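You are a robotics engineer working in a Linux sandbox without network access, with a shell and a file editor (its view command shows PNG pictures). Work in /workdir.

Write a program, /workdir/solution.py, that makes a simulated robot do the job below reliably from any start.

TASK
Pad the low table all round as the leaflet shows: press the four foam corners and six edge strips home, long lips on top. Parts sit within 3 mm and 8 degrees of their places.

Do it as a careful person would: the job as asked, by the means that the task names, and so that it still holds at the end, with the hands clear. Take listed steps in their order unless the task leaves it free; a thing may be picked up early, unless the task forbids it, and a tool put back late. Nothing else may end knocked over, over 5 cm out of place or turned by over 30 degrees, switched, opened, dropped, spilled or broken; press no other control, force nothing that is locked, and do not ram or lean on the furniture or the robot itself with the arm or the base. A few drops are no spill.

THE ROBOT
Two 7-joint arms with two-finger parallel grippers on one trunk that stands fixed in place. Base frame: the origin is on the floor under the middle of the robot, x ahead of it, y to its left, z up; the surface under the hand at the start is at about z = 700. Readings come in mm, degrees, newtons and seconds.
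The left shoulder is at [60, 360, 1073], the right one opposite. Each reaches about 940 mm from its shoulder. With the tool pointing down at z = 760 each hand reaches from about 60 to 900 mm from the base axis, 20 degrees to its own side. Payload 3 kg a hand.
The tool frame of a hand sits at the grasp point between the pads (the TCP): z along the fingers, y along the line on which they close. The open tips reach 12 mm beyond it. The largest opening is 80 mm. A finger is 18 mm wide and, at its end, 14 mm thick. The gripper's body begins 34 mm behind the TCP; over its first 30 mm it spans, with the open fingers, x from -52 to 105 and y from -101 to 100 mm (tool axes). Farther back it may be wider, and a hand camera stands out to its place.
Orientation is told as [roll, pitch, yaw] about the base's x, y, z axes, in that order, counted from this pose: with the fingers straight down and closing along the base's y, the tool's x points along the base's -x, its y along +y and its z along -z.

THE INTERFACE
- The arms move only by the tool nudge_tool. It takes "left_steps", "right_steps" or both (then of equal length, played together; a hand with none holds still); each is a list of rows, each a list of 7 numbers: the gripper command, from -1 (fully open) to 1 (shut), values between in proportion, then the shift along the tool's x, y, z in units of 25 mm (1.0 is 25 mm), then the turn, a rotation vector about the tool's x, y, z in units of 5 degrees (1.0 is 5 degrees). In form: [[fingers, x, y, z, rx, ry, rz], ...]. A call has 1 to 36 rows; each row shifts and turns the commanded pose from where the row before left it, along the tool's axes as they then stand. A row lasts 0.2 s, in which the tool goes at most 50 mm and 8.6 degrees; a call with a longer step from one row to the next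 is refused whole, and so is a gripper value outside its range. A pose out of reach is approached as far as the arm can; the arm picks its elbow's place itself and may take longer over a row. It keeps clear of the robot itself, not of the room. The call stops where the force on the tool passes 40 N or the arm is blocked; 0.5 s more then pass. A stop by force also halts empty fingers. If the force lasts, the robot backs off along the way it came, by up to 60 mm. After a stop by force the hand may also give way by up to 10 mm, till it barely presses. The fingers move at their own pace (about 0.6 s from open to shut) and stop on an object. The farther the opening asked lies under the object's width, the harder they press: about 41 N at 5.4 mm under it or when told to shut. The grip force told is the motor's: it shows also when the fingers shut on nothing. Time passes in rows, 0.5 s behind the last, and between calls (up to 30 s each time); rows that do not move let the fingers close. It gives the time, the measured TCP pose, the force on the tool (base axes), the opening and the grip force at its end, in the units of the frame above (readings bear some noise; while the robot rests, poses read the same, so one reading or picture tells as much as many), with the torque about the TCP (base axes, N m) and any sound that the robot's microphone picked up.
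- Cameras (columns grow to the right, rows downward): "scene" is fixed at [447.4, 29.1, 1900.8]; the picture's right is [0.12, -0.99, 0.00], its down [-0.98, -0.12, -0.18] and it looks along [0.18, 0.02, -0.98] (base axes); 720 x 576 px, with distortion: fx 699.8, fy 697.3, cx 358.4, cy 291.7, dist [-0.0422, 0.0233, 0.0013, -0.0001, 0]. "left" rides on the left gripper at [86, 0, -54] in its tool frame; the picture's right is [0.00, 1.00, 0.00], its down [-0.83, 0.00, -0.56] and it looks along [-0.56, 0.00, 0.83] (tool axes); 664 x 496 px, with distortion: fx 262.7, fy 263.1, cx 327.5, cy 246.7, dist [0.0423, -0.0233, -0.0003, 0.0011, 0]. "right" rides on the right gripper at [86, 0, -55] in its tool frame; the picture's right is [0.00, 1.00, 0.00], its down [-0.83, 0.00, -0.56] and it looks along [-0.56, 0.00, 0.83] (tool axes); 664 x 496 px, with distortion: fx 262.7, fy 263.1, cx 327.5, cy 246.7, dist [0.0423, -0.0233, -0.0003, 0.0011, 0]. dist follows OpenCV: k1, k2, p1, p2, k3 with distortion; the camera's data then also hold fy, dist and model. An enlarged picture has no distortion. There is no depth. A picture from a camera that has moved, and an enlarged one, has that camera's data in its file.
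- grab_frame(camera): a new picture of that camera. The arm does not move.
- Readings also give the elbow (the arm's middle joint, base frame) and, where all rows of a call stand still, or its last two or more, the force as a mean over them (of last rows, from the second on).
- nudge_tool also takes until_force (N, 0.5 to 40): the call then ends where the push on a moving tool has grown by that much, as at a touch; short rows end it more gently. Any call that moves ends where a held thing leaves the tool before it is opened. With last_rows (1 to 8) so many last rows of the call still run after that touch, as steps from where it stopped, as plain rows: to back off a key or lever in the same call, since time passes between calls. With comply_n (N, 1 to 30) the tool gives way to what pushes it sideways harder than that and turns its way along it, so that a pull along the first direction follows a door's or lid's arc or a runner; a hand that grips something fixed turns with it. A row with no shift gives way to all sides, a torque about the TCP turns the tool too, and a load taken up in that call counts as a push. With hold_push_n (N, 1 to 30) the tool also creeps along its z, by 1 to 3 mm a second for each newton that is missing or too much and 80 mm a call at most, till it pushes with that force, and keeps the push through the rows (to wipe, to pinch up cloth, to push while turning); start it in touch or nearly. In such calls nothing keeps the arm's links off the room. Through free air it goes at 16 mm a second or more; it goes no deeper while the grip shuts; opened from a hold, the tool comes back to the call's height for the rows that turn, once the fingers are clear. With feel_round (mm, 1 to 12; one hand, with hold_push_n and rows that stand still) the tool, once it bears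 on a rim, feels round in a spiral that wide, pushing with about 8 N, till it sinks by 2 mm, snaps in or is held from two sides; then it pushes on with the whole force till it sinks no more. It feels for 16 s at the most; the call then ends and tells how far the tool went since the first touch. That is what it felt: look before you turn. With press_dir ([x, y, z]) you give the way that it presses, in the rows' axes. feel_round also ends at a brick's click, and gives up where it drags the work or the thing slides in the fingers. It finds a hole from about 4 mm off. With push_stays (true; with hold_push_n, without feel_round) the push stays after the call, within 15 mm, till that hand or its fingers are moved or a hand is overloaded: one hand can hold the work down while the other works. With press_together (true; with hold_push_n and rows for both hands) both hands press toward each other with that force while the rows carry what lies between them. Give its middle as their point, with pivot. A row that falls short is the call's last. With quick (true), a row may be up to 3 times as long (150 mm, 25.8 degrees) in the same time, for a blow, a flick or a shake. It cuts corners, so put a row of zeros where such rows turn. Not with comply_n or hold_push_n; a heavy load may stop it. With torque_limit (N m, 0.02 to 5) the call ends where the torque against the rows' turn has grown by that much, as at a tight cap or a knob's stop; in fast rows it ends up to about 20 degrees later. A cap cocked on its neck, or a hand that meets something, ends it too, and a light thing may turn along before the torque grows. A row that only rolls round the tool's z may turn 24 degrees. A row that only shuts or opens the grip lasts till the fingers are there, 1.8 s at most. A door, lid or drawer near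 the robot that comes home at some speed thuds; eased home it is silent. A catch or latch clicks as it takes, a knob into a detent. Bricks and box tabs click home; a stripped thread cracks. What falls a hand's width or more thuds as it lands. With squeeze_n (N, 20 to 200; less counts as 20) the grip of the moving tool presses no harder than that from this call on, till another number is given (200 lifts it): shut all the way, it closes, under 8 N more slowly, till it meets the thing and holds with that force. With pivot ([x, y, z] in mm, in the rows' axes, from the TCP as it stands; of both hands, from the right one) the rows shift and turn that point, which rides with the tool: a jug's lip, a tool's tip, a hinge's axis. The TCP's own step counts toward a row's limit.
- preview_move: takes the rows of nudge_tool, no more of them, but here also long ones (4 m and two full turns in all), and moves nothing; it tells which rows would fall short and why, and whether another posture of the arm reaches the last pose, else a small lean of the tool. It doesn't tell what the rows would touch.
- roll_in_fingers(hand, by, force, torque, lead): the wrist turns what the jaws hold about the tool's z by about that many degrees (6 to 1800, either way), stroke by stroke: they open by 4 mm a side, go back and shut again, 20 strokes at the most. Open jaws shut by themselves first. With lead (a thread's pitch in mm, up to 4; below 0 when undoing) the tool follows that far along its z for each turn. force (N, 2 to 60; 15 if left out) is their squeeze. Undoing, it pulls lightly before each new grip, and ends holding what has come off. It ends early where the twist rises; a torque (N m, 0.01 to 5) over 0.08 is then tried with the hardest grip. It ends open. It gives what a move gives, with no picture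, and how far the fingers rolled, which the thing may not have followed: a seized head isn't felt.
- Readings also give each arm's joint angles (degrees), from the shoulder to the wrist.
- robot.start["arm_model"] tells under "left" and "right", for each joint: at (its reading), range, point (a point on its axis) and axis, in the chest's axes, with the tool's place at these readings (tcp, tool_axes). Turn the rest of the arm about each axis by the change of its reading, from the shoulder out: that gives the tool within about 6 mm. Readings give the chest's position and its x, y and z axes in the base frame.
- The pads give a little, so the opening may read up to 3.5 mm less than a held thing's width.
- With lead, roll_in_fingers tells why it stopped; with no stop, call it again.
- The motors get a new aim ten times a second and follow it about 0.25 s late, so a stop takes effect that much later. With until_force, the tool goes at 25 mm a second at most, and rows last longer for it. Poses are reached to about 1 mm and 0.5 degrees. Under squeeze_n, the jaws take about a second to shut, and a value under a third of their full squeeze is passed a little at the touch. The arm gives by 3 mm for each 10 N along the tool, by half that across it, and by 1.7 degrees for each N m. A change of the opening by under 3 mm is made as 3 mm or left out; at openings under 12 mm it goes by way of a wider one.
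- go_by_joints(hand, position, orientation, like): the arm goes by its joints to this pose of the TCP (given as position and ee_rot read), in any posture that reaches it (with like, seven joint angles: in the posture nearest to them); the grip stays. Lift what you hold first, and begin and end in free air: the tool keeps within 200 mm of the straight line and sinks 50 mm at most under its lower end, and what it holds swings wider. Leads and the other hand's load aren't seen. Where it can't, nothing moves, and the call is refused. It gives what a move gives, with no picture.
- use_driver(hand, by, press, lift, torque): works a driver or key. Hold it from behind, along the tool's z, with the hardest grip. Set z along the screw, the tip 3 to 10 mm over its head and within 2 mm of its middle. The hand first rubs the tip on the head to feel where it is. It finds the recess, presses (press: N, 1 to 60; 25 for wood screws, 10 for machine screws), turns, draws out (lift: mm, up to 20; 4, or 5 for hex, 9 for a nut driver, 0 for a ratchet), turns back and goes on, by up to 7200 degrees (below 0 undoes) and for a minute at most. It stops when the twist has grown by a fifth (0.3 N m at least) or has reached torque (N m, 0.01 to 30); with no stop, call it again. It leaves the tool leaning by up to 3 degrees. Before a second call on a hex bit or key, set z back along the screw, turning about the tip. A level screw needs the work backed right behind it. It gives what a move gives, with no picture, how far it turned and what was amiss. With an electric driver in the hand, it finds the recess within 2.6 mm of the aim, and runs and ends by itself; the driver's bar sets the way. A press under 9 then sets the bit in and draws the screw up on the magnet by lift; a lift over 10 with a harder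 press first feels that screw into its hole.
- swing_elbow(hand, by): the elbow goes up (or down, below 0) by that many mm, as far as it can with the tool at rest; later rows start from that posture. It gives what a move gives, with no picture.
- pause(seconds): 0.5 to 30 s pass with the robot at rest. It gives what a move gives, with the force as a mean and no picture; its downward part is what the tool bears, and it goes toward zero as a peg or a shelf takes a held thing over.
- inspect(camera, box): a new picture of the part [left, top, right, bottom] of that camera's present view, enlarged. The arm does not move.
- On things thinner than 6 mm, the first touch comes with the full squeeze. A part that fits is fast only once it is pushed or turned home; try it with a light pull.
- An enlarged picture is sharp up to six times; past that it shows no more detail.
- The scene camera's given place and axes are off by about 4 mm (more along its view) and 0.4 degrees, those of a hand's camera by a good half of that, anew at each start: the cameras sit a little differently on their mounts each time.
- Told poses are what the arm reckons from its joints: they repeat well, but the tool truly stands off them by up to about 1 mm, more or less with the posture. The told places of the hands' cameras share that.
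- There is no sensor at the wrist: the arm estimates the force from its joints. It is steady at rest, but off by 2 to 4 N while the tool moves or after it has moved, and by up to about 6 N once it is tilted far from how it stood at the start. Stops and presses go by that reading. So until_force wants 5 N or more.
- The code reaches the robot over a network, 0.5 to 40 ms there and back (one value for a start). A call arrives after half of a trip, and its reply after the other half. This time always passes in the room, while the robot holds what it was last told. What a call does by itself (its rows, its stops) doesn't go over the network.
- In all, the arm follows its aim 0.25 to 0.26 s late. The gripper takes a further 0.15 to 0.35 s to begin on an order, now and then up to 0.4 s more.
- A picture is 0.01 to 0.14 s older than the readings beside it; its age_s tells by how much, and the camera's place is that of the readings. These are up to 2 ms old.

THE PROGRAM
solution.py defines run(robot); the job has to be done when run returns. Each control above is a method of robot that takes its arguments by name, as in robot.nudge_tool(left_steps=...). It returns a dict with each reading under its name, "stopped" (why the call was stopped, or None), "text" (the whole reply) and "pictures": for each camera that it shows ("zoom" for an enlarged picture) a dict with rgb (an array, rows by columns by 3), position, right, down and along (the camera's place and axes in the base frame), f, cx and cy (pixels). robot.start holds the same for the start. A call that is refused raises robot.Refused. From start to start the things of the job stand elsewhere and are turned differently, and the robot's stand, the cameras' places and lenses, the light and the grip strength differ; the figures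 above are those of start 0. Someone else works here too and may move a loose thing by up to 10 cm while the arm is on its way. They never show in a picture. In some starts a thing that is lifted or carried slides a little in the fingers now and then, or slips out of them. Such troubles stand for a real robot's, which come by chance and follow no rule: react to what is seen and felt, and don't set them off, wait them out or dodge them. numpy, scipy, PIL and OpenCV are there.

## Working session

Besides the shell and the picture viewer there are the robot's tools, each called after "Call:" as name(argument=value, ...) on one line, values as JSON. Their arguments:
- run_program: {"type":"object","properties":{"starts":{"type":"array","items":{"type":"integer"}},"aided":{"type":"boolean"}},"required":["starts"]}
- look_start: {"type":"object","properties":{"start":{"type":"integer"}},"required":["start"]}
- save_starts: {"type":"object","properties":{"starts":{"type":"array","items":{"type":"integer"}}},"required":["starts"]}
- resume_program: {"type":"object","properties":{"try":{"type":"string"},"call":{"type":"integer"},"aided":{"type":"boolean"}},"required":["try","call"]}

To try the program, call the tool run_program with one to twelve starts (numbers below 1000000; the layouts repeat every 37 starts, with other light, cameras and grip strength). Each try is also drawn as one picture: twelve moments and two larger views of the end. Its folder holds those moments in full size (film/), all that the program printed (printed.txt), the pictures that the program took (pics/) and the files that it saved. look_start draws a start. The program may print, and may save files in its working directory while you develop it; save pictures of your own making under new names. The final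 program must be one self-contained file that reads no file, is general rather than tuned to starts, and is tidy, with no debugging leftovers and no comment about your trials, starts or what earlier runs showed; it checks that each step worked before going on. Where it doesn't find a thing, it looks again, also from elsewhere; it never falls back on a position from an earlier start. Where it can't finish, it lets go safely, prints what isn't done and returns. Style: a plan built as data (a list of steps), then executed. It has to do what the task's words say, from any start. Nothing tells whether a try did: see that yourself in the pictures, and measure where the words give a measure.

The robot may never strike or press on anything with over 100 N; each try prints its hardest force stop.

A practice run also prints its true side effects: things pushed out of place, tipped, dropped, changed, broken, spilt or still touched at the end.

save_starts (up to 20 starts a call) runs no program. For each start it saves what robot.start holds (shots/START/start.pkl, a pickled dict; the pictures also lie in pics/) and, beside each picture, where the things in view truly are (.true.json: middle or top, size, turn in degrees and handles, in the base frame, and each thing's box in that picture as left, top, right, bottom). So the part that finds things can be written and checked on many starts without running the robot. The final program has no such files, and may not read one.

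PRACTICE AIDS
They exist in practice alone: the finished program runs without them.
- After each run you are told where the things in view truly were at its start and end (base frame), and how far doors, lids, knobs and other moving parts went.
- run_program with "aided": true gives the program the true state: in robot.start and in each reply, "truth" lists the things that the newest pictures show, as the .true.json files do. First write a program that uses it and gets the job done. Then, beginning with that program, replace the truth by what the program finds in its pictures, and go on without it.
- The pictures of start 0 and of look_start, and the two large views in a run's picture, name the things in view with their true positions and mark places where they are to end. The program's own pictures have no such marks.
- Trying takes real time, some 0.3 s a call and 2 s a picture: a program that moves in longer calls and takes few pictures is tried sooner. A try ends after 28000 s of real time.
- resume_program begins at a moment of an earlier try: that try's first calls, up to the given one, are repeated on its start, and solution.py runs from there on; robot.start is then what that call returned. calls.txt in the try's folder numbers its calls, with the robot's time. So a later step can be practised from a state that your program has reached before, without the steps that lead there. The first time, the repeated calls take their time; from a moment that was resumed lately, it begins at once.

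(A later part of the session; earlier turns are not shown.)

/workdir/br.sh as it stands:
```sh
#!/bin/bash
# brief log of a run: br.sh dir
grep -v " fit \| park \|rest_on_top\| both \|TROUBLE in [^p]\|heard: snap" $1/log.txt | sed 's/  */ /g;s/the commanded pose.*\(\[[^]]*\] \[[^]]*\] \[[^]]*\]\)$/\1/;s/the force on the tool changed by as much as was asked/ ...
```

Call:
run_program(starts=[30,10,8,12,4,22,2,36,29,16,23,32], aided=true)

```text
start 30: the program ran to its end; ended at 914 s after 703 calls; force stops 0; side effects: none; picture: runs/030_start30/film.png
truly, at the start (base frame, mm): low table middle [669.0, 262.0, 788.0], turned -179.0 degrees; foam corner piece middle [618.0, 455.0, 732.0], turned 41.0 degrees; foam corner piece middle [617.0, -106.0, 732.0], turned 44.0 degrees; foam corner piece middle [617.0, -204.0, 732.0], turned 47.0 degrees; foam corner piece middle [616.0, 549.0, 732.0], turned 50.0 degrees; foam edge strip middle [711.0, 515.0, 732.0], turned -88.0 degrees; foam edge strip middle [711.0, -155.0, 732.0], turned -93.0 degrees; foam edge strip middle [783.0, 515.0, 732.0], turned -91.0 degrees; foam edge strip middle [783.0, -155.0, 732.0], turned -88.0 degrees; foam edge strip middle [855.0, 515.0, 732.0], turned -93.0 degrees; foam edge strip middle [855.0, -155.0, 732.0], turned -91.0 degrees
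truly, at the end (base frame, mm): low table middle [669.0, 262.0, 788.0], turned -179.0 degrees; foam corner piece middle [848.0, 375.0, 855.0], turned 136.0 degrees; foam corner piece middle [491.0, 149.0, 855.0], turned -44.0 degrees; foam corner piece middle [851.0, 155.0, 855.0], turned 46.0 degrees; foam corner piece middle [487.0, 368.0, 855.0], turned -134.0 degrees; foam edge strip middle [859.0, 265.0, 855.0], turned 91.0 degrees; foam edge strip middle [742.0, 144.0, 855.0], turned 1.0 degrees; foam edge strip middle [738.0, 382.0, 855.0], turned -179.0 degrees; foam edge strip middle [601.0, 141.0, 855.0], turned 1.0 degrees; foam edge strip middle [597.0, 380.0, 855.0], turned -179.0 degrees; foam edge strip middle [479.0, 258.0, 855.0], turned -89.0 degrees; spray bottle trigger middle [834.0, -581.0, 925.0], turned to -0.0 degrees (shut 0.0, open 20.0); spare corner guard middle [609.0, -439.0, 719.0], turned -134.0 degrees; guard tray middle [655.0, -495.0, 717.0], turned -90.0 degrees; spare corner guard middle [702.0, -553.0, 719.0], turned 44.0 degrees; sponge middle [572.0, -335.0, 716.0]
truly, parts that move: spray bottle trigger turns from 0 (shut) to 20 (open) degrees: -0 at the start, -0 to -0 on the way, -0 at the end
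press on the other corner of the second long side: the corner has not snapped on

start 10: the program ran to its end; ended at 354 s after 246 calls; force stops 0; side effects: none; picture: runs/030_start10/film.png
truly, at the start (base frame, mm): low table middle [650.0, 153.0, 780.0], turned -8.0 degrees; foam corner piece middle [668.0, 455.0, 732.0], turned 41.0 degrees; foam corner piece middle [667.0, -106.0, 732.0], turned 44.0 degrees; foam corner piece middle [667.0, -204.0, 732.0], turned 47.0 degrees; foam corner piece middle [666.0, 549.0, 732.0], turned 50.0 degrees; foam edge strip middle [761.0, 515.0, 732.0], turned -88.0 degrees; foam edge strip middle [761.0, -155.0, 732.0], turned -93.0 degrees; foam edge strip middle [833.0, 515.0, 732.0], turned -91.0 degrees; foam edge strip middle [833.0, -155.0, 732.0], turned -88.0 degrees; foam edge strip middle [905.0, 514.0, 732.0], turned -93.0 degrees; foam edge strip middle [905.0, -155.0, 732.0], turned -91.0 degrees
truly, at the end (base frame, mm): low table middle [555.0, 161.0, 780.0], turned 4.0 degrees; foam corner piece middle [668.0, 455.0, 732.0], turned 41.0 degrees; foam corner piece middle [379.0, 39.0, 837.0], turned -41.0 degrees; foam corner piece middle [738.0, 63.0, 857.0], turned 49.0 degrees; foam corner piece middle [666.0, 549.0, 732.0], turned 50.0 degrees; foam edge strip middle [761.0, 515.0, 732.0], turned -88.0 degrees; foam edge strip middle [629.0, 46.0, 851.0], turned 4.0 degrees; foam edge strip middle [833.0, 515.0, 732.0], turned -91.0 degrees; foam edge strip middle [754.0, -118.0, 732.0], turned -90.0 degrees; foam edge strip middle [905.0, 514.0, 732.0], turned -93.0 degrees; foam edge strip middle [905.0, -155.0, 732.0], turned -91.0 degrees; sponge middle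 [622.0, -335.0, 716.0]; spare corner guard middle [659.0, -439.0, 719.0], turned -134.0 degrees
truly, parts that move: spray bottle trigger turns from 0 (shut) to 20 (open) degrees: -0 at the start, -0 to -0 on the way, -0 at the end
press on one strip of the first long side: stopped in row 3 (right hand): the held thing left the tool; the commanded pose is now the measured one
press on the other strip of the first long side: the strip is not where it was
press on the other strip of the first long side: no strip can be brought there
press on the other strip of the first long side: no strip can be brought there
press on the other strip of the first long side: no strip can be brought there
press on the other strip of the first long side: no strip can be brought there
Not done: press on the other strip of the first long side; press on one corner of the second long side; press on the other corner of the second long side; press on the strip of one short side; press on the strip of the other short side; press on one strip of the second long side; press on the other strip of the second long side; put the table back; take the hands away

start 8: the program ran to its end; ended at 908 s after 708 calls; force stops 0; side effects: none; picture: runs/030_start8/film.png
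truly, at the start (base frame, mm): low table middle [607.0, -32.0, 787.0], turned 94.0 degrees; foam corner piece middle [618.0, 255.0, 732.0], turned 41.0 degrees; foam corner piece middle [617.0, -306.0, 732.0], turned 44.0 degrees; foam corner piece middle [617.0, -404.0, 732.0], turned 47.0 degrees; foam corner piece middle [616.0, 349.0, 732.0], turned 50.0 degrees; foam edge strip middle [711.0, 315.0, 732.0], turned -88.0 degrees; foam edge strip middle [711.0, -355.0, 732.0], turned -93.0 degrees; foam edge strip middle [783.0, 315.0, 732.0], turned -91.0 degrees; foam edge strip middle [783.0, -355.0, 732.0], turned -88.0 degrees; foam edge strip middle [855.0, 315.0, 732.0], turned -93.0 degrees; foam edge strip middle [855.0, -355.0, 732.0], turned -91.0 degrees; sponge middle [572.0, -535.0, 716.0]
truly, at the end (base frame, mm): low table middle [609.0, -30.0, 788.0], turned 94.0 degrees; foam corner piece middle [487.0, 141.0, 855.0], turned -131.0 degrees; foam corner piece middle [732.0, -202.0, 855.0], turned 49.0 degrees; foam corner piece middle [513.0, -218.0, 855.0], turned -41.0 degrees; foam corner piece middle [705.0, 157.0, 855.0], turned 139.0 degrees; foam edge strip middle [495.0, -110.0, 855.0], turned -86.0 degrees; foam edge strip middle [623.0, -220.0, 855.0], turned 4.0 degrees; foam edge strip middle [485.0, 31.0, 855.0], turned -86.0 degrees; foam edge strip middle [733.0, -92.0, 855.0], turned 94.0 degrees; foam edge strip middle [595.0, 159.0, 855.0], turned -176.0 degrees; foam edge strip middle [723.0, 49.0, 855.0], turned 94.0 degrees; sponge middle [572.0, -535.0, 716.0]; spare corner guard middle [609.0, -639.0, 719.0], turned -134.0 degrees; spray bottle trigger middle [834.0, -781.0, 925.0], turned to -0.0 degrees (shut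 0.0, open 20.0); guard tray middle [655.0, -695.0, 717.0], turned -90.0 degrees
truly, parts that move: spray bottle trigger turns from 0 (shut) to 20 (open) degrees: -0 at the start, -0 to -0 on the way, -0 at the end
press on one corner of the first long side: the corner has not snapped on

start 12: the program ran to its end; ended at 793 s after 588 calls; force stops 0; side effects: none; picture: runs/030_start12/film.png
truly, at the start (base frame, mm): low table middle [605.0, 126.0, 787.0], turned -9.0 degrees; foam corner piece middle [568.0, 405.0, 732.0], turned 41.0 degrees; foam corner piece middle [567.0, -156.0, 732.0], turned 44.0 degrees; foam corner piece middle [567.0, -254.0, 732.0], turned 47.0 degrees; foam corner piece middle [566.0, 499.0, 732.0], turned 50.0 degrees; foam edge strip middle [661.0, 465.0, 732.0], turned -88.0 degrees; foam edge strip middle [661.0, -205.0, 732.0], turned -93.0 degrees; foam edge strip middle [733.0, 465.0, 732.0], turned -91.0 degrees; foam edge strip middle [733.0, -205.0, 732.0], turned -88.0 degrees; foam edge strip middle [805.0, 465.0, 732.0], turned -93.0 degrees; foam edge strip middle [805.0, -205.0, 732.0], turned -91.0 degrees
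truly, at the end (base frame, mm): low table middle [569.0, 107.0, 780.0], turned 3.0 degrees; foam corner piece middle [739.0, 227.0, 857.0], turned 138.0 degrees; foam corner piece middle [393.0, -13.0, 837.0], turned -42.0 degrees; foam corner piece middle [752.0, 8.0, 857.0], turned 48.0 degrees; foam corner piece middle [380.0, 206.0, 837.0], turned -132.0 degrees; foam edge strip middle [755.0, 118.0, 858.0], turned 93.0 degrees; foam edge strip middle [643.0, -8.0, 851.0], turned 3.0 degrees; foam edge strip middle [684.0, 484.0, 726.0], turned -95.0 degrees; foam edge strip middle [502.0, -17.0, 843.0], turned 3.0 degrees; foam edge strip middle [805.0, 465.0, 732.0], turned -93.0 degrees; foam edge strip middle [376.0, 96.0, 837.0], turned -87.0 degrees; spray bottle trigger middle [784.0, -631.0, 925.0], turned to -0.0 degrees (shut 0.0, open 20.0); spray bottle middle [790.0, -595.0, 835.0], turned 80.0 degrees; sponge middle [522.0, -385.0, 716.0]; spare corner guard middle [559.0, -489.0, 719.0], turned -134.0 degrees
truly, parts that move: spray bottle trigger turns from 0 (shut) to 20 (open) degrees: -0 at the start, -0 to -0 on the way, -0 at the end
press on one strip of the second long side: the strip is not where it was
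press on one strip of the second long side: no strip can be brought there
press on one strip of the second long side: no strip can be brought there
press on one strip of the second long side: no strip can be brought there
press on one strip of the second long side: no strip can be brought there
Not done: press on one strip of the second long side; press on the other strip of the second long side; put the table back; take the hands away

start 4: the program ran to its end; ended at 256 s after 159 calls; force stops 0; side effects: none; picture: runs/030_start4/film.png
truly, at the start (base frame, mm): low table middle [546.0, 28.0, 780.0], turned 170.0 degrees; foam corner piece middle [568.0, 305.0, 732.0], turned 41.0 degrees; foam corner piece middle [567.0, -256.0, 732.0], turned 44.0 degrees; foam corner piece middle [567.0, -354.0, 732.0], turned 47.0 degrees; foam corner piece middle [566.0, 399.0, 732.0], turned 50.0 degrees; foam edge strip middle [661.0, 365.0, 732.0], turned -88.0 degrees; foam edge strip middle [661.0, -305.0, 732.0], turned -93.0 degrees; foam edge strip middle [733.0, 365.0, 732.0], turned -91.0 degrees; foam edge strip middle [733.0, -305.0, 732.0], turned -88.0 degrees; foam edge strip middle [805.0, 365.0, 732.0], turned -93.0 degrees; foam edge strip middle [805.0, -305.0, 732.0], turned -91.0 degrees; sponge middle [522.0, -485.0, 716.0]
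truly, at the end (base frame, mm): low table middle [544.0, 31.0, 780.0], turned -168.0 degrees; foam corner piece middle [568.0, 305.0, 732.0], turned 41.0 degrees; foam corner piece middle [389.0, -115.0, 837.0], turned -33.0 degrees; foam corner piece middle [740.0, -38.0, 857.0], turned 58.0 degrees; foam corner piece middle [566.0, 399.0, 732.0], turned 50.0 degrees; foam edge strip middle [661.0, 365.0, 732.0], turned -88.0 degrees; foam edge strip middle [658.0, -224.0, 732.0], turned -93.0 degrees; foam edge strip middle [733.0, 365.0, 732.0], turned -91.0 degrees; foam edge strip middle [733.0, -305.0, 732.0], turned -88.0 degrees; foam edge strip middle [805.0, 365.0, 732.0], turned -93.0 degrees; foam edge strip middle [805.0, -305.0, 732.0], turned -91.0 degrees
press on one strip of the first long side: the strip is not where it was
press on one strip of the first long side: no strip can be brought there
press on one strip of the first long side: no strip can be brought there
press on one strip of the first long side: no strip can be brought there
press on one strip of the first long side: no strip can be brought there
Not done: press on one strip of the first long side; press on the other strip of the first long side; press on one corner of the second long side; press on the other corner of the second long side; press on the strip of one short side; press on the strip of the other short side; press on one strip of the second long side; press on the other strip of the second long side; put the table back; take the hands away

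start 22: the program ran to its end; ended at 748 s after 602 calls; force stops 1, the hardest at 52 N; side effects: none; picture: runs/030_start22/film.png
truly, at the start (base frame, mm): low table middle [547.0, 56.0, 780.0], turned 18.0 degrees; foam corner piece middle [568.0, 305.0, 732.0], turned 41.0 degrees; foam corner piece middle [567.0, -256.0, 732.0], turned 44.0 degrees; foam corner piece middle [567.0, -354.0, 732.0], turned 47.0 degrees; foam corner piece middle [566.0, 399.0, 732.0], turned 50.0 degrees; foam edge strip middle [661.0, 365.0, 732.0], turned -88.0 degrees; foam edge strip middle [661.0, -305.0, 732.0], turned -93.0 degrees; foam edge strip middle [733.0, 365.0, 732.0], turned -91.0 degrees; foam edge strip middle [733.0, -305.0, 732.0], turned -88.0 degrees; foam edge strip middle [805.0, 365.0, 732.0], turned -93.0 degrees; foam edge strip middle [805.0, -305.0, 732.0], turned -91.0 degrees
truly, at the end (base frame, mm): low table middle [549.0, 62.0, 780.0], turned 19.0 degrees; foam corner piece middle [681.0, 223.0, 857.0], turned 154.0 degrees; foam corner piece middle [410.0, -100.0, 837.0], turned -26.0 degrees; foam corner piece middle [751.0, 15.0, 857.0], turned 64.0 degrees; foam corner piece middle [340.0, 108.0, 837.0], turned -116.0 degrees; foam edge strip middle [725.0, 122.0, 858.0], turned 109.0 degrees; foam edge strip middle [650.0, -29.0, 851.0], turned 19.0 degrees; foam edge strip middle [574.0, 197.0, 851.0], turned -161.0 degrees; foam edge strip middle [517.0, -74.0, 843.0], turned 19.0 degrees; foam edge strip middle [440.0, 152.0, 843.0], turned -161.0 degrees; foam edge strip middle [366.0, 1.0, 837.0], turned -71.0 degrees; sponge middle [522.0, -485.0, 716.0]; spare corner guard middle [559.0,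 -589.0, 719.0], turned -134.0 degrees; guard tray middle [605.0, -645.0, 717.0], turned -90.0 degrees; spray bottle middle [790.0, -695.0, 835.0], turned 80.0 degrees; spare corner guard middle [652.0, -703.0, 719.0], turned 44.0 degrees

start 2: the program ran to its end; ended at 123 s after 48 calls; force stops 0; side effects: none; picture: runs/030_start2/film.png
truly, at the start (base frame, mm): low table middle [678.0, 41.0, 788.0], turned 91.0 degrees; foam corner piece middle [568.0, 305.0, 732.0], turned 41.0 degrees; foam corner piece middle [567.0, -256.0, 732.0], turned 44.0 degrees; foam corner piece middle [567.0, -354.0, 732.0], turned 47.0 degrees; foam corner piece middle [566.0, 399.0, 732.0], turned 50.0 degrees; foam edge strip middle [661.0, 365.0, 732.0], turned -88.0 degrees; foam edge strip middle [661.0, -305.0, 732.0], turned -93.0 degrees; foam edge strip middle [733.0, 365.0, 732.0], turned -91.0 degrees; foam edge strip middle [733.0, -305.0, 732.0], turned -88.0 degrees; foam edge strip middle [805.0, 365.0, 732.0], turned -93.0 degrees; foam edge strip middle [805.0, -305.0, 732.0], turned -91.0 degrees
truly, at the end (base frame, mm): low table middle [514.0, 44.0, 781.0], turned 80.0 degrees; foam corner piece middle [572.0, 216.0, 732.0], turned 43.0 degrees; foam corner piece middle [567.0, -256.0, 732.0], turned 44.0 degrees; foam corner piece middle [567.0, -354.0, 732.0], turned 47.0 degrees; foam corner piece middle [566.0, 399.0, 732.0], turned 50.0 degrees; foam edge strip middle [661.0, 365.0, 732.0], turned -88.0 degrees; foam edge strip middle [661.0, -305.0, 732.0], turned -93.0 degrees; foam edge strip middle [733.0, 365.0, 732.0], turned -91.0 degrees; foam edge strip middle [733.0, -305.0, 732.0], turned -88.0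 degrees; foam edge strip middle [805.0, 365.0, 732.0], turned -93.0 degrees; foam edge strip middle [805.0, -305.0, 732.0], turned -91.0 degrees
truly, parts that move: spray bottle trigger turns from 0 (shut) to 20 (open) degrees: -0 at the start, -0 to -0 on the way, -0 at the end
press on one corner of the first long side: the corner is not where it was
press on one corner of the first long side: no corner can be brought there
press on one corner of the first long side: no corner can be brought there
press on one corner of the first long side: no corner can be brought there
press on one corner of the first long side: no corner can be brought there
Not done: press on one corner of the first long side; press on the other corner of the first long side; press on one strip of the first long side; press on the other strip of the first long side; press on one corner of the second long side; press on the other corner of the second long side; press on the strip of one short side; press on the strip of the other short side; press on one strip of the second long side; press on the other strip of the second long side; put the table back; take the hands away

start 36: the program ran to its end; ended at 321 s after 201 calls; force stops 0; side effects: none; picture: runs/030_start36/film.png
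truly, at the start (base frame, mm): low table middle [710.0, 80.0, 788.0], turned -90.0 degrees; foam corner piece middle [618.0, 355.0, 732.0], turned 41.0 degrees; foam corner piece middle [617.0, -206.0, 732.0], turned 44.0 degrees; foam corner piece middle [617.0, -304.0, 732.0], turned 47.0 degrees; foam corner piece middle [616.0, 449.0, 732.0], turned 50.0 degrees; foam edge strip middle [711.0, 415.0, 732.0], turned -88.0 degrees; foam edge strip middle [711.0, -255.0, 732.0], turned -93.0 degrees; foam edge strip middle [783.0, 415.0, 732.0], turned -91.0 degrees; foam edge strip middle [783.0, -255.0, 732.0], turned -88.0 degrees; foam edge strip middle [855.0, 415.0, 732.0], turned -93.0 degrees; foam edge strip middle [855.0, -255.0, 732.0], turned -91.0 degrees; sponge middle [572.0, -435.0, 716.0]
truly, at the end (base frame, mm): low table middle [553.0, 80.0, 781.0], turned -103.0 degrees; foam corner piece middle [693.0, 232.0, 861.0], turned 122.0 degrees; foam corner piece middle [617.0, -206.0, 732.0], turned 44.0 degrees; foam corner piece middle [612.0, -119.0, 858.0], turned 32.0 degrees; foam corner piece middle [616.0, 449.0, 732.0], turned 50.0 degrees; foam edge strip middle [711.0, 415.0, 732.0], turned -88.0 degrees; foam edge strip middle [711.0, -255.0, 732.0], turned -93.0 degrees; foam edge strip middle [776.0, 415.0, 732.0], turned -96.0 degrees; foam edge strip middle [783.0, -255.0, 732.0], turned -88.0 degrees; foam edge strip middle [817.0, 393.0, 732.0], turned -107.0 degrees; foam edge strip middle [855.0, -255.0, 732.0], turned -91.0 degrees; spray bottle trigger middle [833.0, -681.0, 925.0], turned to -0.0 degrees (shut 0.0, open 20.0); sponge middle [572.0, -435.0, 716.0]
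truly, parts that move: spray bottle trigger turns from 0 (shut) to 20 (open) degrees: -0 at the start, -0 to -0 on the way, -0 at the end
press on the other corner of the first long side: the corner is not where it was
press on one strip of the first long side: stopped in row 7 (left hand): the held thing left the tool; the commanded pose is now the measured one
press on one strip of the first long side: the fingers do not get round the strip
press on one strip of the first long side: no strip can be brought there
press on one strip of the first long side: no strip can be brought there
press on one strip of the first long side: no strip can be brought there
Not done: press on one strip of the first long side; press on the other strip of the first long side; press on one corner of the second long side; press on the other corner of the second long side; press on the strip of one short side; press on the strip of the other short side; press on one strip of the second long side; press on the other strip of the second long side; put the table back; take the hands away

start 29: the program ran to its end; ended at 111 s after 44 calls; force stops 0; side effects: none; picture: runs/030_start29/film.png
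truly, at the start (base frame, mm): low table middle [608.0, 128.0, 788.0], turned -92.0 degrees; foam corner piece middle [568.0, 405.0, 732.0], turned 41.0 degrees; foam corner piece middle [567.0, -156.0, 732.0], turned 44.0 degrees; foam corner piece middle [567.0, -254.0, 732.0], turned 47.0 degrees; foam corner piece middle [566.0, 499.0, 732.0], turned 50.0 degrees; foam edge strip middle [661.0, 465.0, 732.0], turned -88.0 degrees; foam edge strip middle [661.0, -205.0, 732.0], turned -93.0 degrees; foam edge strip middle [733.0, 465.0, 732.0], turned -91.0 degrees; foam edge strip middle [733.0, -205.0, 732.0], turned -88.0 degrees; foam edge strip middle [805.0, 465.0, 732.0], turned -93.0 degrees; foam edge strip middle [805.0, -205.0, 732.0], turned -91.0 degrees
truly, at the end (base frame, mm): low table middle [536.0, 97.0, 787.0], turned -80.0 degrees; foam corner piece middle [555.0, 356.0, 732.0], turned 43.0 degrees; foam corner piece middle [567.0, -156.0, 732.0], turned 44.0 degrees; foam corner piece middle [567.0, -254.0, 732.0], turned 47.0 degrees; foam corner piece middle [566.0, 499.0, 732.0], turned 50.0 degrees; foam edge strip middle [661.0, 465.0, 732.0], turned -88.0 degrees; foam edge strip middle [661.0, -205.0, 732.0], turned -93.0 degrees; foam edge strip middle [733.0, 465.0, 732.0], turned -91.0 degrees; foam edge strip middle [733.0, -205.0, 732.0], turned -88.0 degrees; foam edge strip middle [805.0, 465.0, 732.0], turned -93.0 degrees; foam edge strip middle [805.0, -205.0, 732.0], turned -91.0 degrees; spray bottle trigger middle [784.0, -631.0, 925.0], turned to -0.0 degrees (shut 0.0, open 20.0); spray bottle middle [790.0, -595.0, 835.0], turned 80.0 degrees; sponge middle [522.0, -385.0, 716.0]; spare corner guard middle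 [559.0, -489.0, 719.0], turned -134.0 degrees
truly, parts that move: spray bottle trigger turns from 0 (shut) to 20 (open) degrees: -0 at the start, -0 to -0 on the way, -0 at the end
press on one corner of the first long side: the corner is not where it was
press on one corner of the first long side: no corner can be brought there
press on one corner of the first long side: no corner can be brought there
press on one corner of the first long side: no corner can be brought there
press on one corner of the first long side: no corner can be brought there
Not done: press on one corner of the first long side; press on the other corner of the first long side; press on one strip of the first long side; press on the other strip of the first long side; press on one corner of the second long side; press on the other corner of the second long side; press on the strip of one short side; press on the strip of the other short side; press on one strip of the second long side; press on the other strip of the second long side; put the table back; take the hands away

start 16: the program ran to its end; ended at 708 s after 539 calls; force stops 0; side effects: none; picture: runs/030_start16/film.png
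truly, at the start (base frame, mm): low table middle [560.0, 87.0, 780.0], turned -16.0 degrees; foam corner piece middle [568.0, 355.0, 732.0], turned 41.0 degrees; foam corner piece middle [567.0, -206.0, 732.0], turned 44.0 degrees; foam corner piece middle [567.0, -304.0, 732.0], turned 47.0 degrees; foam corner piece middle [566.0, 449.0, 732.0], turned 50.0 degrees; foam edge strip middle [661.0, 415.0, 732.0], turned -88.0 degrees; foam edge strip middle [661.0, -255.0, 732.0], turned -93.0 degrees; foam edge strip middle [733.0, 415.0, 732.0], turned -91.0 degrees; foam edge strip middle [733.0, -255.0, 732.0], turned -88.0 degrees; foam edge strip middle [805.0, 415.0, 732.0], turned -93.0 degrees; foam edge strip middle [805.0, -255.0, 732.0], turned -91.0 degrees
truly, at the end (base frame, mm): low table middle [533.0, 75.0, 787.0], turned -40.0 degrees; foam corner piece middle [459.0, 273.0, 854.0], turned -175.0 degrees; foam corner piece middle [594.0, -127.0, 853.0], turned 5.0 degrees; foam corner piece middle [319.0, 105.0, 835.0], turned -85.0 degrees; foam corner piece middle [734.0, 41.0, 872.0], turned 95.0 degrees; foam edge strip middle [574.0, 442.0, 732.0], turned -91.0 degrees; foam edge strip middle [504.0, -64.0, 847.0], turned -40.0 degrees; foam edge strip middle [733.0, 415.0, 732.0], turned -91.0 degrees; foam edge strip middle [396.0, 27.0, 840.0], turned -40.0 degrees; foam edge strip middle [805.0, 415.0, 732.0], turned -93.0 degrees; foam edge strip middle [672.0, -49.0, 863.0], turned 50.0 degrees; spray bottle trigger middle [783.0, -681.0, 925.0], turned to -0.0 degrees (shut 0.0, open 20.0); sponge middle [522.0, -435.0, 716.0]
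truly, parts that move: spray bottle trigger turns from 0 (shut) to 20 (open) degrees: -0 at the start, -0 to -0 on the way, -0 at the end
press on the other strip of the first long side: stopped in row 3 (right hand): the held thing left the tool; the commanded pose is now the measured one
press on the strip of the other short side: the strip is not where it was
press on the strip of the other short side: no strip can be brought there
press on the strip of the other short side: no strip can be brought there
press on the strip of the other short side: no strip can be brought there
press on the strip of the other short side: no strip can be brought there
Not done: press on the strip of the other short side; press on one strip of the second long side; press on the other strip of the second long side; put the table back; take the hands away

start 23: the program ran to its end; ended at 240 s after 154 calls; force stops 0; side effects: none; picture: runs/030_start23/film.png
truly, at the start (base frame, mm): low table middle [660.0, 30.0, 788.0], turned -90.0 degrees; foam corner piece middle [568.0, 305.0, 732.0], turned 41.0 degrees; foam corner piece middle [567.0, -256.0, 732.0], turned 44.0 degrees; foam corner piece middle [567.0, -354.0, 732.0], turned 47.0 degrees; foam corner piece middle [566.0, 399.0, 732.0], turned 50.0 degrees; foam edge strip middle [661.0, 365.0, 732.0], turned -88.0 degrees; foam edge strip middle [661.0, -305.0, 732.0], turned -93.0 degrees; foam edge strip middle [733.0, 365.0, 732.0], turned -91.0 degrees; foam edge strip middle [733.0, -305.0, 732.0], turned -88.0 degrees; foam edge strip middle [805.0, 365.0, 732.0], turned -93.0 degrees; foam edge strip middle [805.0, -305.0, 732.0], turned -91.0 degrees
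truly, at the end (base frame, mm): low table middle [502.0, 30.0, 781.0], turned -102.0 degrees; foam corner piece middle [640.0, 184.0, 861.0], turned 122.0 degrees; foam corner piece middle [562.0, -168.0, 858.0], turned 33.0 degrees; foam corner piece middle [567.0, -354.0, 732.0], turned 47.0 degrees; foam corner piece middle [566.0, 399.0, 732.0], turned 50.0 degrees; foam edge strip middle [661.0, 365.0, 732.0], turned -88.0 degrees; foam edge strip middle [661.0, -305.0, 732.0], turned -93.0 degrees; foam edge strip middle [733.0, 365.0, 732.0], turned -91.0 degrees; foam edge strip middle [733.0, -305.0, 732.0], turned -88.0 degrees; foam edge strip middle [805.0, 365.0, 732.0], turned -93.0 degrees; foam edge strip middle [805.0, -305.0, 732.0], turned -91.0 degrees
press on one strip of the first long side: no strip can be brought there
press on one strip of the first long side: no strip can be brought there
press on one strip of the first long side: no strip can be brought there
press on one strip of the first long side: no strip can be brought there
press on one strip of the first long side: no strip can be brought there
Not done: press on one strip of the first long side; press on the other strip of the first long side; press on one corner of the second long side; press on the other corner of the second long side; press on the strip of one short side; press on the strip of the other short side; press on one strip of the second long side; press on the other strip of the second long side; put the table back; take the hands away

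start 32: the program ran to its end; ended at 1095 s after 781 calls; force stops 1, the hardest at 40 N; side effects: none; picture: runs/030_start32/film.png
truly, at the start (base frame, mm): low table middle [692.0, 174.0, 788.0], turned -11.0 degrees; foam corner piece middle [618.0, 455.0, 732.0], turned 41.0 degrees; foam corner piece middle [617.0, -106.0, 732.0], turned 44.0 degrees; foam corner piece middle [617.0, -204.0, 732.0], turned 47.0 degrees; foam corner piece middle [616.0, 549.0, 732.0], turned 50.0 degrees; foam edge strip middle [711.0, 515.0, 732.0], turned -88.0 degrees; foam edge strip middle [711.0, -155.0, 732.0], turned -93.0 degrees; foam edge strip middle [783.0, 515.0, 732.0], turned -91.0 degrees; foam edge strip middle [783.0, -155.0, 732.0], turned -88.0 degrees; foam edge strip middle [855.0, 515.0, 732.0], turned -93.0 degrees; foam edge strip middle [855.0, -155.0, 732.0], turned -91.0 degrees
truly, at the end (base frame, mm): low table middle [537.0, 145.0, 780.0], turned 13.0 degrees; foam corner piece middle [685.0, 290.0, 857.0], turned 148.0 degrees; foam corner piece middle [382.0, -3.0, 837.0], turned -32.0 degrees; foam corner piece middle [733.0, 76.0, 857.0], turned 58.0 degrees; foam corner piece middle [334.0, 211.0, 837.0], turned -122.0 degrees; foam edge strip middle [719.0, 186.0, 858.0], turned 103.0 degrees; foam edge strip middle [629.0, 43.0, 851.0], turned 13.0 degrees; foam edge strip middle [608.0, 160.0, 874.0], turned -167.0 degrees; foam edge strip middle [491.0, 12.0, 843.0], turned 13.0 degrees; foam edge strip middle [855.0, 515.0, 732.0], turned -93.0 degrees; foam edge strip middle [349.0, 102.0, 837.0], turned -77.0 degrees; spare corner guard middle [609.0, -439.0, 719.0], turned -134.0 degrees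; sponge middle [572.0, -335.0, 716.0]; spray bottle trigger middle [834.0, -581.0, 925.0], turned to -0.0 degrees (shut 0.0, open 20.0); guard tray middle [655.0, -495.0, 717.0], turned -90.0 degrees; spare corner guard middle [702.0, -553.0, 719.0], turned 44.0 degrees
truly, parts that move: spray bottle trigger turns from 0 (shut) to 20 (open) degrees: -0 at the start, -0 to -0 on the way, -0 at the end
press on the other strip of the first long side: the strip is not where it was
press on the other strip of the first long side: the fingers do not get round the strip
press on one strip of the second long side: the strip is not in the fingers
press on one strip of the second long side: stopped in row 5 (left hand): the held thing left the tool; the commanded pose is now the measured one
press on one strip of the second long side: no strip can be brought there
press on one strip of the second long side: no strip can be brought there
press on one strip of the second long side: no strip can be brought there
Not done: press on one strip of the second long side; press on the other strip of the second long side; put the table back; take the hands away
```

```bash
cd /workdir; for s in 2 29 4 23; do echo == $s; W=170 ./br.sh runs/030_start$s | tail -22 | head -16; done
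```

```text
== 2
 #10 survey [ 0.1 0.9 1.8 -0.1 -0.1 -0.2] [ 1.8 2. 5.3 -0. -0. -0.1] 10 [678. 41. 856.6] err [-0.1 -0.2 1.4] dyaw -0.0 tilt 0.2/0
#10 t=20 bring_within_reach
#24 t=79 pad one corner first long side
 #24 choose left [568.5 303.8 735.1] grip 4 
 #26 examine True err [-2. -0. 0.4] dyaw -0.2 tilt 0.6/90 0.98 0.01 0.05 0.68
 TROUBLE in pad the corner is not where it was
#28 t=85 recover
#28 t=85 search
#36 t=102 pad one corner first long side
 TROUBLE in pad no corner can be brought there
#36 t=102 recover
#36 t=102 search
#40 t=113 pad one corner first long side
 TROUBLE in pad no corner can be brought there
#40 t=113 recover
#40 t=113 search
== 29
 #10 survey [-0. -0.6 1. 0.2 -0.3 0.1] [ 0.1 3. -1.7 0.1 -0.2 -0.1] 10 [607.5 126.8 855.8] err [-1.1 0.4 0.6] dyaw 0.3 tilt 0.1/0
#10 t=21 bring_within_reach
#24 t=78 pad one corner first long side
 #24 choose left [568.6 403.2 733.6] grip 4 
 #26 examine True err [-1. 0.6 -0.3] dyaw -0.3 tilt 0.3/90 0.98 0.01 0.06 0.6
 TROUBLE in pad the corner is not where it was
#28 t=85 recover
#28 t=85 search
#32 t=95 pad one corner first long side
 TROUBLE in pad no corner can be brought there
#32 t=95 recover
#32 t=95 search
#36 t=101 pad one corner first long side
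 TROUBLE in pad no corner can be brought there
#36 t=101 recover
#36 t=101 search
== 4
 #135 by joints [-13.1 -5.1 -2.5 123.1 -0.3 62.1 -80.5] 204.1
 #135 choose right [ 660.2 -304.7 733.5] grip 11 
 #137 examine True err [ 1.6 -1.1 0.8] dyaw -0.0 tilt 1.1/90 1.0 0.88 0.89 0.74 0.84 0.83
 TROUBLE in pad the strip is not where it was
#139 t=215 recover
#139 t=215 search
#143 t=225 pad one strip first long side
 #143 choose right [ 657.7 -222.2 729.6] grip 10 
 #147 examine False err [-2.3 1.2 1.7] dyaw 0.4 tilt 95.4/90 0.63 0.45 0.5 0.69 0.58 0.73
 TROUBLE in pad no strip can be brought there
#147 t=239 recover
#147 t=239 search
#151 t=247 pad one strip first long side
 TROUBLE in pad no strip can be brought there
#151 t=247 recover
#151 t=247 search
== 23
 #90 take_places block 2 err [1.8 0.7 0.4] dyaw -0.0 tilt 5.9/6
 #129 push_home True past 5.86 F -6.87 [ 4. -5.2 5.3] hold [-2.3 5.4 2.3] curve -11:5 -11:7 -9:7 -7:5 -5:3 -4:3 -3:6 -3:7 -2:7 1:8 1:7 3:8 4:9 6:7
#134 t=203 pad one strip first long side
 #134 choose left [803.9 364.6 734.2] grip 2 
 #138 examine False err [-2.8 -0.7 -1.5] dyaw -0.1 tilt 88.5/90 0.61 0.63 0.61 0.52 0.64 0.64
 TROUBLE in pad no strip can be brought there
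#138 t=217 recover
#138 t=217 search
#142 t=227 pad one strip first long side
 TROUBLE in pad no strip can be brought there
#142 t=227 recover
#142 t=227 search
#146 t=231 pad one strip first long side
 TROUBLE in pad no strip can be brought there
#146 t=231 recover
#146 t=231 search
```

```bash
cd /workdir; for s in 10 36 16 32; do echo == $s; grep -n -B7 -A6 "left the tool" runs/030_start$s/log.txt | grep -v " park" | sed 's/  */ /g;s/the commanded pose.*\(\[[^]]*\] \[[^]]*\] \[[^]]*\]\)$/\1/' | cut -c1-170 | head -44; done
```

```text
== 10
53- #139 push_home True past 4.12 F -10.11 [-9.2 -5.7 4.6] hold [ 2.9 3. -1.8] curve -11:2 -10:6 -9:5 -8:6 -7:7 -7:6 -5:9 -4:8 -2:9 -1:11/0.1 0:8 2:6 3:8 4:11/-0.1
54- #144 fit table None ok 0.98 200 moved [ 0.9 2.4 -2.9 -0.5 0.2 -0.2] err [0.7 1.7 1.2] dyaw 0.2 tilt 3.7/3 
55-#144 t=204 pad one strip of the first long side
57- #145 choose right [ 760.2 -155.7 732.7] grip 10 
58- #147 examine True err [-0.2 -1.2 3.2] dyaw -0.2 tilt 1.7/90 0.97 0.81 0.79 0.88 0.76 0.79
59- #149 fit strip None ok 0.97 219 moved [ 0.2 0.2 -1.4 0.8 0.1 0.1] err [-0.1 -1.1 1.8] dyaw -0.1 tilt 1.3/90 
60: #158 stopped in row 3 (right hand): the held thing left the tool; [] [-3.6, 1.4, 0.0] [-1.3, 0.9, -0.3]
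61: TROUBLE in pad stopped in row 3 (right hand): the held thing left the tool; the commanded pose is now the measured one
62-#161 t=232 recover
63-#165 t=236 search
64- #169 fit table None ok 0.85 327 moved [-1. -0. 2.7 0.8 0.3 -0.6] err [-0.6 2.7 3.8] dyaw -0.4 tilt 3.5/3 
65- #169 fit strip None ok 0.94 33 moved [ 0.1 0.2 -0. 0. -0. 0.1] err [ 4.4 3.4 -5.5] dyaw -0.1 tilt 0.2/90 
66- #169 fit strip None ok 0.95 60 moved [-0.8 0.7 1.1 0.1 -0. 0.6] err [-0.6 -0. 1.2] dyaw -0.5 tilt 1.6/90 
67- #169 fit strip None ok 0.97 31 moved [ 0.3 0. 0. 0. -0. -0. ] err [ 4.5 2.4 -3.3] dyaw -0.6 tilt 0.2/90 
== 36
62- #124 fit corner right ok 0.85 82 moved [-0.1 0.1 -0.1 0.1 0.2 0.2] err [-1. -1.4 0.8] dyaw 0.3 tilt 7.5/86 open 67.5 20.7N
63- #124 fit table None ok 0.90 236 moved [ 0.2 0.7 1.6 -0.3 0.7 -0.6] err [ 0.9 -1.9 -1. ] dyaw -0.0 tilt 7.5/6 
64- #129 fit corner right ok 0.87 85 moved [ 0.2 -0. 0. -0. -0.2 0.1] err [-0.5 -2.2 0.9] dyaw 0.4 tilt 7.4/86 open 67.5 21.0N
65- #129 fit table None ok 0.89 286 moved [ 0.1 0.8 1.5 -0.3 0.8 -0.5] err [ 0.6 -1.7 -1.2] dyaw -0.0 tilt 7.5/6 
66- #130 rest_on_top dz -0.34 [-0.3 -0.2 2.6]
67- #148 ['heard: snap'] [-3.4, 14.0, 1.8] [6.7, -17.7, -2.1]
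68- #148 push_home True past 6.6 F -18.33 [ 6.7 -17.7 -2.1] hold [-3.4 14. 1.8] curve -9:3 -9:4 -8:6 -7:4 -4:4 -3:3 -1:2 0:2 0:5 1:6 1:7 2:9 3:11/0.1 4:12/0.1 4:13/0.1 5:
69: #149 stopped in row 1 (left hand): the held thing left the tool; [] [-0.9, 2.6, 1.5] [2.5, -2.0, -1.4]
70- #153 fit table None ok 0.95 191 moved [ 2.5 4.6 1.2 0.8 -0.3 0.1] err [-0.6 -1.1 -0.6] dyaw 0.2 tilt 6.7/6 
71-#153 t=228 pad one strip of the first long side
72- #153 choose left [855.2 413.8 733.1] grip 2 
73- #155 examine True err [ 0. -1.8 1.4] dyaw 0.0 tilt 0.9/90 0.95 0.78 0.87 0.78 0.74 0.78
74- #157 fit strip None ok 0.88 191 moved [ 0.4 -0.3 0.1 -0.2 -0.7 0.1] err [ 0.4 -2. 1.5] dyaw 0.1 tilt 1.6/90 
75: #168 stopped in row 7 (left hand): the held thing left the tool; ['heard: thud'] [0.6, -1.4, 1.8] [1.3, -2.0, 1.0]
76: TROUBLE in take_places stopped in row 7 (left hand): the held thing left the tool; the commanded pose is now the measured one
77: TROUBLE in pad stopped in row 7 (left hand): the held thing left the tool; the commanded pose is now the measured one
78-#171 t=261 recover
79-#175 t=265 search
80- #179 fit table None ok 0.90 328 moved [-0.3 0.4 0.3 0.6 0. -0.3] err [-0.9 -0. -0.3] dyaw -0.1 tilt 6.1/6 
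81- #179 fit strip None ok 0.95 62 moved [ 0.2 0.1 0.1 0. -0. 0. ] err [-1. -2.2 -0. ] dyaw -0.7 tilt 0.6/90 
82- #179 fit strip None ok 0.98 56 moved [-0.4 -0.2 -0.1 -0. -0. 0.1] err [-1.3 -2.5 0.1] dyaw -0.5 tilt 0.5/90 
83- #179 fit strip None ok 0.67 28 moved [-3.6 0.9 -1. -0. -0. -0.1] err [ 3.1 0.1 -2.8] dyaw 2.8 tilt 0.6/101 
== 16
73- #205 ['heard: snap'] [0.3, 0.3, -0.4] [0.7, -4.2, 1.4]
74- #205 push_home True past 0.45 F -2.57 [ 0.7 -4.2 1.4] hold [ 0.3 0.3 -0.4] curve -9:2 -8:-0 -6:2 -5:0 -4:-0 -3:0 -2:2 -1:3 0:4
75- #210 fit table None ok 0.93 302 moved [ 0.1 0.5 0.2 -0.1 0.1 -0.3] err [ 1.2 -0.5 0.3] dyaw 0.4 tilt 5.8/6 
76-#210 t=286 pad the other strip of the first long side
77- #210 choose right [ 731.5 -255.5 734. ] grip 13 
78- #213 examine True err [-0.6 0.8 0.7] dyaw 0.0 tilt 0.4/90 0.99 0.82 0.89 0.86 0.77 0.8
79- #215 fit strip None ok 0.99 216 moved [-0.2 -0.4 0.4 0.2 0.4 0. ] err [-0.8 0.4 1.1] dyaw 0.0 tilt 0.2/90 
80: #227 stopped in row 3 (right hand): the held thing left the tool; ['heard: thud'] [0.6, 1.0, 0.4] [0.8, 0.6, 0.2]
81: TROUBLE in take_places stopped in row 3 (right hand): the held thing left the tool; the commanded pose is now the measured one
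82: TROUBLE in pad stopped in row 3 (right hand): the held thing left the tool; the commanded pose is now the measured one
83-#230 t=315 recover
84-#234 t=320 search
85- #238 fit table None ok 0.82 333 moved [-1.3 -0.1 0.8 0. 0.1 -0. ] err [-0.2 -0.6 1.2] dyaw 0.3 tilt 5.7/6 
86- #238 fit strip None ok 1.00 39 moved [-0.2 0.2 0.1 0. -0. -0.1] err [ 0.1 -1. -1.6] dyaw -0.0 tilt 0.2/90 
87- #238 fit strip None ok 0.99 69 moved [-0.4 -0.3 -0.4 0. -0. -0. ] err [-2. -0.7 2.4] dyaw -0.3 tilt 1.3/90 
88- #238 fit strip None ok 1.00 38 moved [-0. -0.1 -0. 0. -0. 0.2] err [-0.5 -1. -1.2] dyaw 0.1 tilt 0.2/90 
== 32
53- #147 push_home True past 4.83 F -16.11 [-12. -12.2 12.3] hold [ 6. 7.2 -0.3] curve -17:-2 -17:1 -17:3 -15:3 -13:2 -12:3 -11:6 -9:3 -8:4 -7:5 -5:4 -3:3 -2:4 -1:7 0:8 1
54- #148 stopped in row 1 (right hand): the force on the tool passed its limit at 40 N (the readings are from after the [] [-0.7, -1.2, 1.8] [-1.8, 0.1, 3.3]
55- #152 fit table None ok 0.96 193 moved [-0.8 3.4 -1.8 -0.8 -0.5 0.4] err [-1.1 1. 1.4] dyaw 0.3 tilt 4.1/3 
56-#152 t=229 pad one strip of the first long side
57- #152 choose right [ 710.3 -155. 733.6] grip 10 
58- #154 examine True err [ 0.8 -0.2 1.3] dyaw 0.1 tilt 0.4/90 0.95 0.77 0.83 0.87 0.71 0.74
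59- #156 fit strip None ok 0.98 205 moved [-0.4 -0.4 0.3 -0.3 0.1 -0.1] err [ 0.4 -0.6 1.7] dyaw -0.1 tilt 0.2/90 
60: #162 stopped in row 1 (right hand): the held thing left the tool; [] [-0.9, 0.1, 0.1] [-1.6, 0.9, 0.9]
61: #171 stopped in row 5 (right hand): the held thing left the tool; [] [-0.4, -1.6, 1.5] [-2.3, 0.1, 0.9]
62- #174 fit strip right ok 0.96 116 moved [ 1.9 -1.2 -0.2 -0.3 -10.8 -0. ] err [ 1.4 -1.4 2. ] dyaw 0.2 tilt 11.3/102 open 27.2 5.0N
63- #174 fit table None ok 0.83 283 moved [ 3.6 -1.7 1.7 0.1 0.7 -0.3] err [ 1.5 -0.6 3.1] dyaw -0.0 tilt 3.3/3 
64- #174 take_places block 2 err [ 1.5 -0.6 3.1] dyaw -0.0 tilt 3.3/3
65-#174 t=261 set_down 
66- #176 fit strip right ok 0.99 137 moved [-0.3 0.2 0.6 -0.2 -1.6 -0.2] err [ 1.9 -0.7 2.8] dyaw -0.1 tilt 3.5/91 open 27.2 4.8N
67- #180 choose right [460.4 126.6 869.5] grip 11 
--
159- #413 push_home True past 4.55 F -13.34 [9.3 9.7 7.1] hold [-6.5 -7.3 4.1] curve -11:4 -10:5 -9:7 -8:7 -6:7 -5:3 -4:3 -3:8 -2:9 -1:8 -1:12/-0.3 0:13/-0.4 1:15/-0.4 1:
160- #418 fit table None ok 0.95 191 moved [-1.9 -1.1 -0.3 -1.1 -1. -0.2] err [ 0.3 2.9 -1.5] dyaw -0.4 tilt 3.3/3 
161-#418 t=562 pad the other corner of the second long side
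163- #419 choose left [616.9 548.9 732.7] grip 23 RELAY
164- #421 examine True err [-1.6 -0.2 -0.1] dyaw 0.4 tilt 0.8/90 0.9 0.0 0.04 0.51
165- #423 fit corner None ok 0.88 195 moved [ 0.3 0.6 1.2 -0.8 0.2 -0.5] err [-1.3 0.4 1. ] dyaw -0.2 tilt 0.1/90 
166: #432 stopped in row 5 (left hand): the held thing left the tool; [] [-0.3, -1.0, -0.4] [-0.4, 0.3, 2.2]
167-#434 t=587 set_down 
168- #436 fit corner left ok 0.85 92 moved [-0.6 -1.1 -5. -4.7 -2. -3. ] err [-1.2 -0.3 0.2] dyaw -2.1 tilt 7.3/91 open 50.4 7.8N
169- #438 stopped in row 5 (left hand): the force on the tool changed by as much as was asked; [] [-1.4, 0.8, 1.0] [-0.9, -0.8, 2.7]
170- #440 choose right [456.7 128.5 865.8] grip 30 
172- #443 examine True err [-1.5 -0.7 0.5] dyaw -0.3 tilt 0.6/88 0.99 0.0 0.01 0.67
--
188- #492 push_home True past 0.05 F -7.13 [-7.3 2.5 8.2] hold [ 2.5 -0.5 2.3] curve -11:3 -10:4 -9:6 -9:7 -5:5 -3:4 -2:5 -1:5 0:5
189- #497 fit table None ok 0.91 191 moved [ 0.2 0.3 2.4 0.1 -0.6 0.2] err [-0.5 1.8 2.2] dyaw -0.1 tilt 4.1/3 
190-#497 t=677 pad the strip of one short side
192- #498 choose left [712.2 516.1 731.7] grip 10 
193- #503 examine True err [-0.7 -0.3 2.4] dyaw -0.3 tilt 1.1/90 0.93 0.63 0.59 0.64 0.76 0.77
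194- #506 fit strip None ok 0.96 216 moved [-0.2 0.3 -0.2 0. 0.7 0.1] err [-0.9 -0.1 2.2] dyaw -0.3 tilt 0.4/90 
195: #512 stopped in row 1 (left hand): the held thing left the tool; [] [-0.5, -0.4, 2.3] [0.2, -1.3, 1.5]
196- #521 fit strip left ok 0.96 120 moved [ 1.2 0.3 2.6 -0.3 -10.9 -0.2] err [2.7 0.4 2.4] dyaw -0.1 tilt 7.0/101 open 28.0 4.2N
197- #521 fit table None ok 0.86 492 moved [ 0.8 -2. -0.8 -0.2 0.9 -0.2] err [-0.8 -0.4 1.3] dyaw -0.2 tilt 3.2/3 
198- #521 take_places block 4 err [-0.8 -0.4 1.3] dyaw -0.2 tilt 3.2/3
199-#521 t=732 set_down 
200- #523 fit strip left ok 0.97 115 moved [-0.7 -1.1 0.2 -0. -1.3 -0. ] err [ 2.6 -0.5 2.9] dyaw 0.1 tilt 2.8/92 open 28.0 4.1N
201- #525 stopped in row 4 (left hand): the force on the tool changed by as much as was asked; [] [0.5, -0.6, 4.0] [0.4, -0.5, -0.2]
--
238- #650 ['heard: snap'] [2.7, 0.2, 0.9] [-7.6, 0.6, 6.5]
```

```bash
cd /workdir; cat t27.py t29.py
```

```text
from off import *
import sys
R=Rec(sys.argv[1]); ims=[]
ns=[n for n in R.R if int(sys.argv[2])<=n<=int(sys.argv[3])]; print(ns)
for n in ns[-6:]:
    v=R.at(n); ims.append(overlay(v,R.room.things,1))
while len(ims)%3: ims.append(ims[0]*0)
cv2.imwrite('pics/a.png',np.vstack([np.hstack(ims[k:k+3]) for k in range(0,len(ims),3)]))
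from off import *
np.set_printoptions(precision=2,suppress=True,linewidth=200)
ims=[]
for run,ns in (('029_start22',(561,)),('029_start10',(116,117)),('029_start4',(168,169,173))):
    R=Rec('runs/'+run)
    for n in ns:
        v=R.at(n); ims.append(overlay(v,R.room.things,1))
cv2.imwrite('pics/a.png',np.vstack([np.hstack(ims[:3]),np.hstack(ims[3:])]))
```

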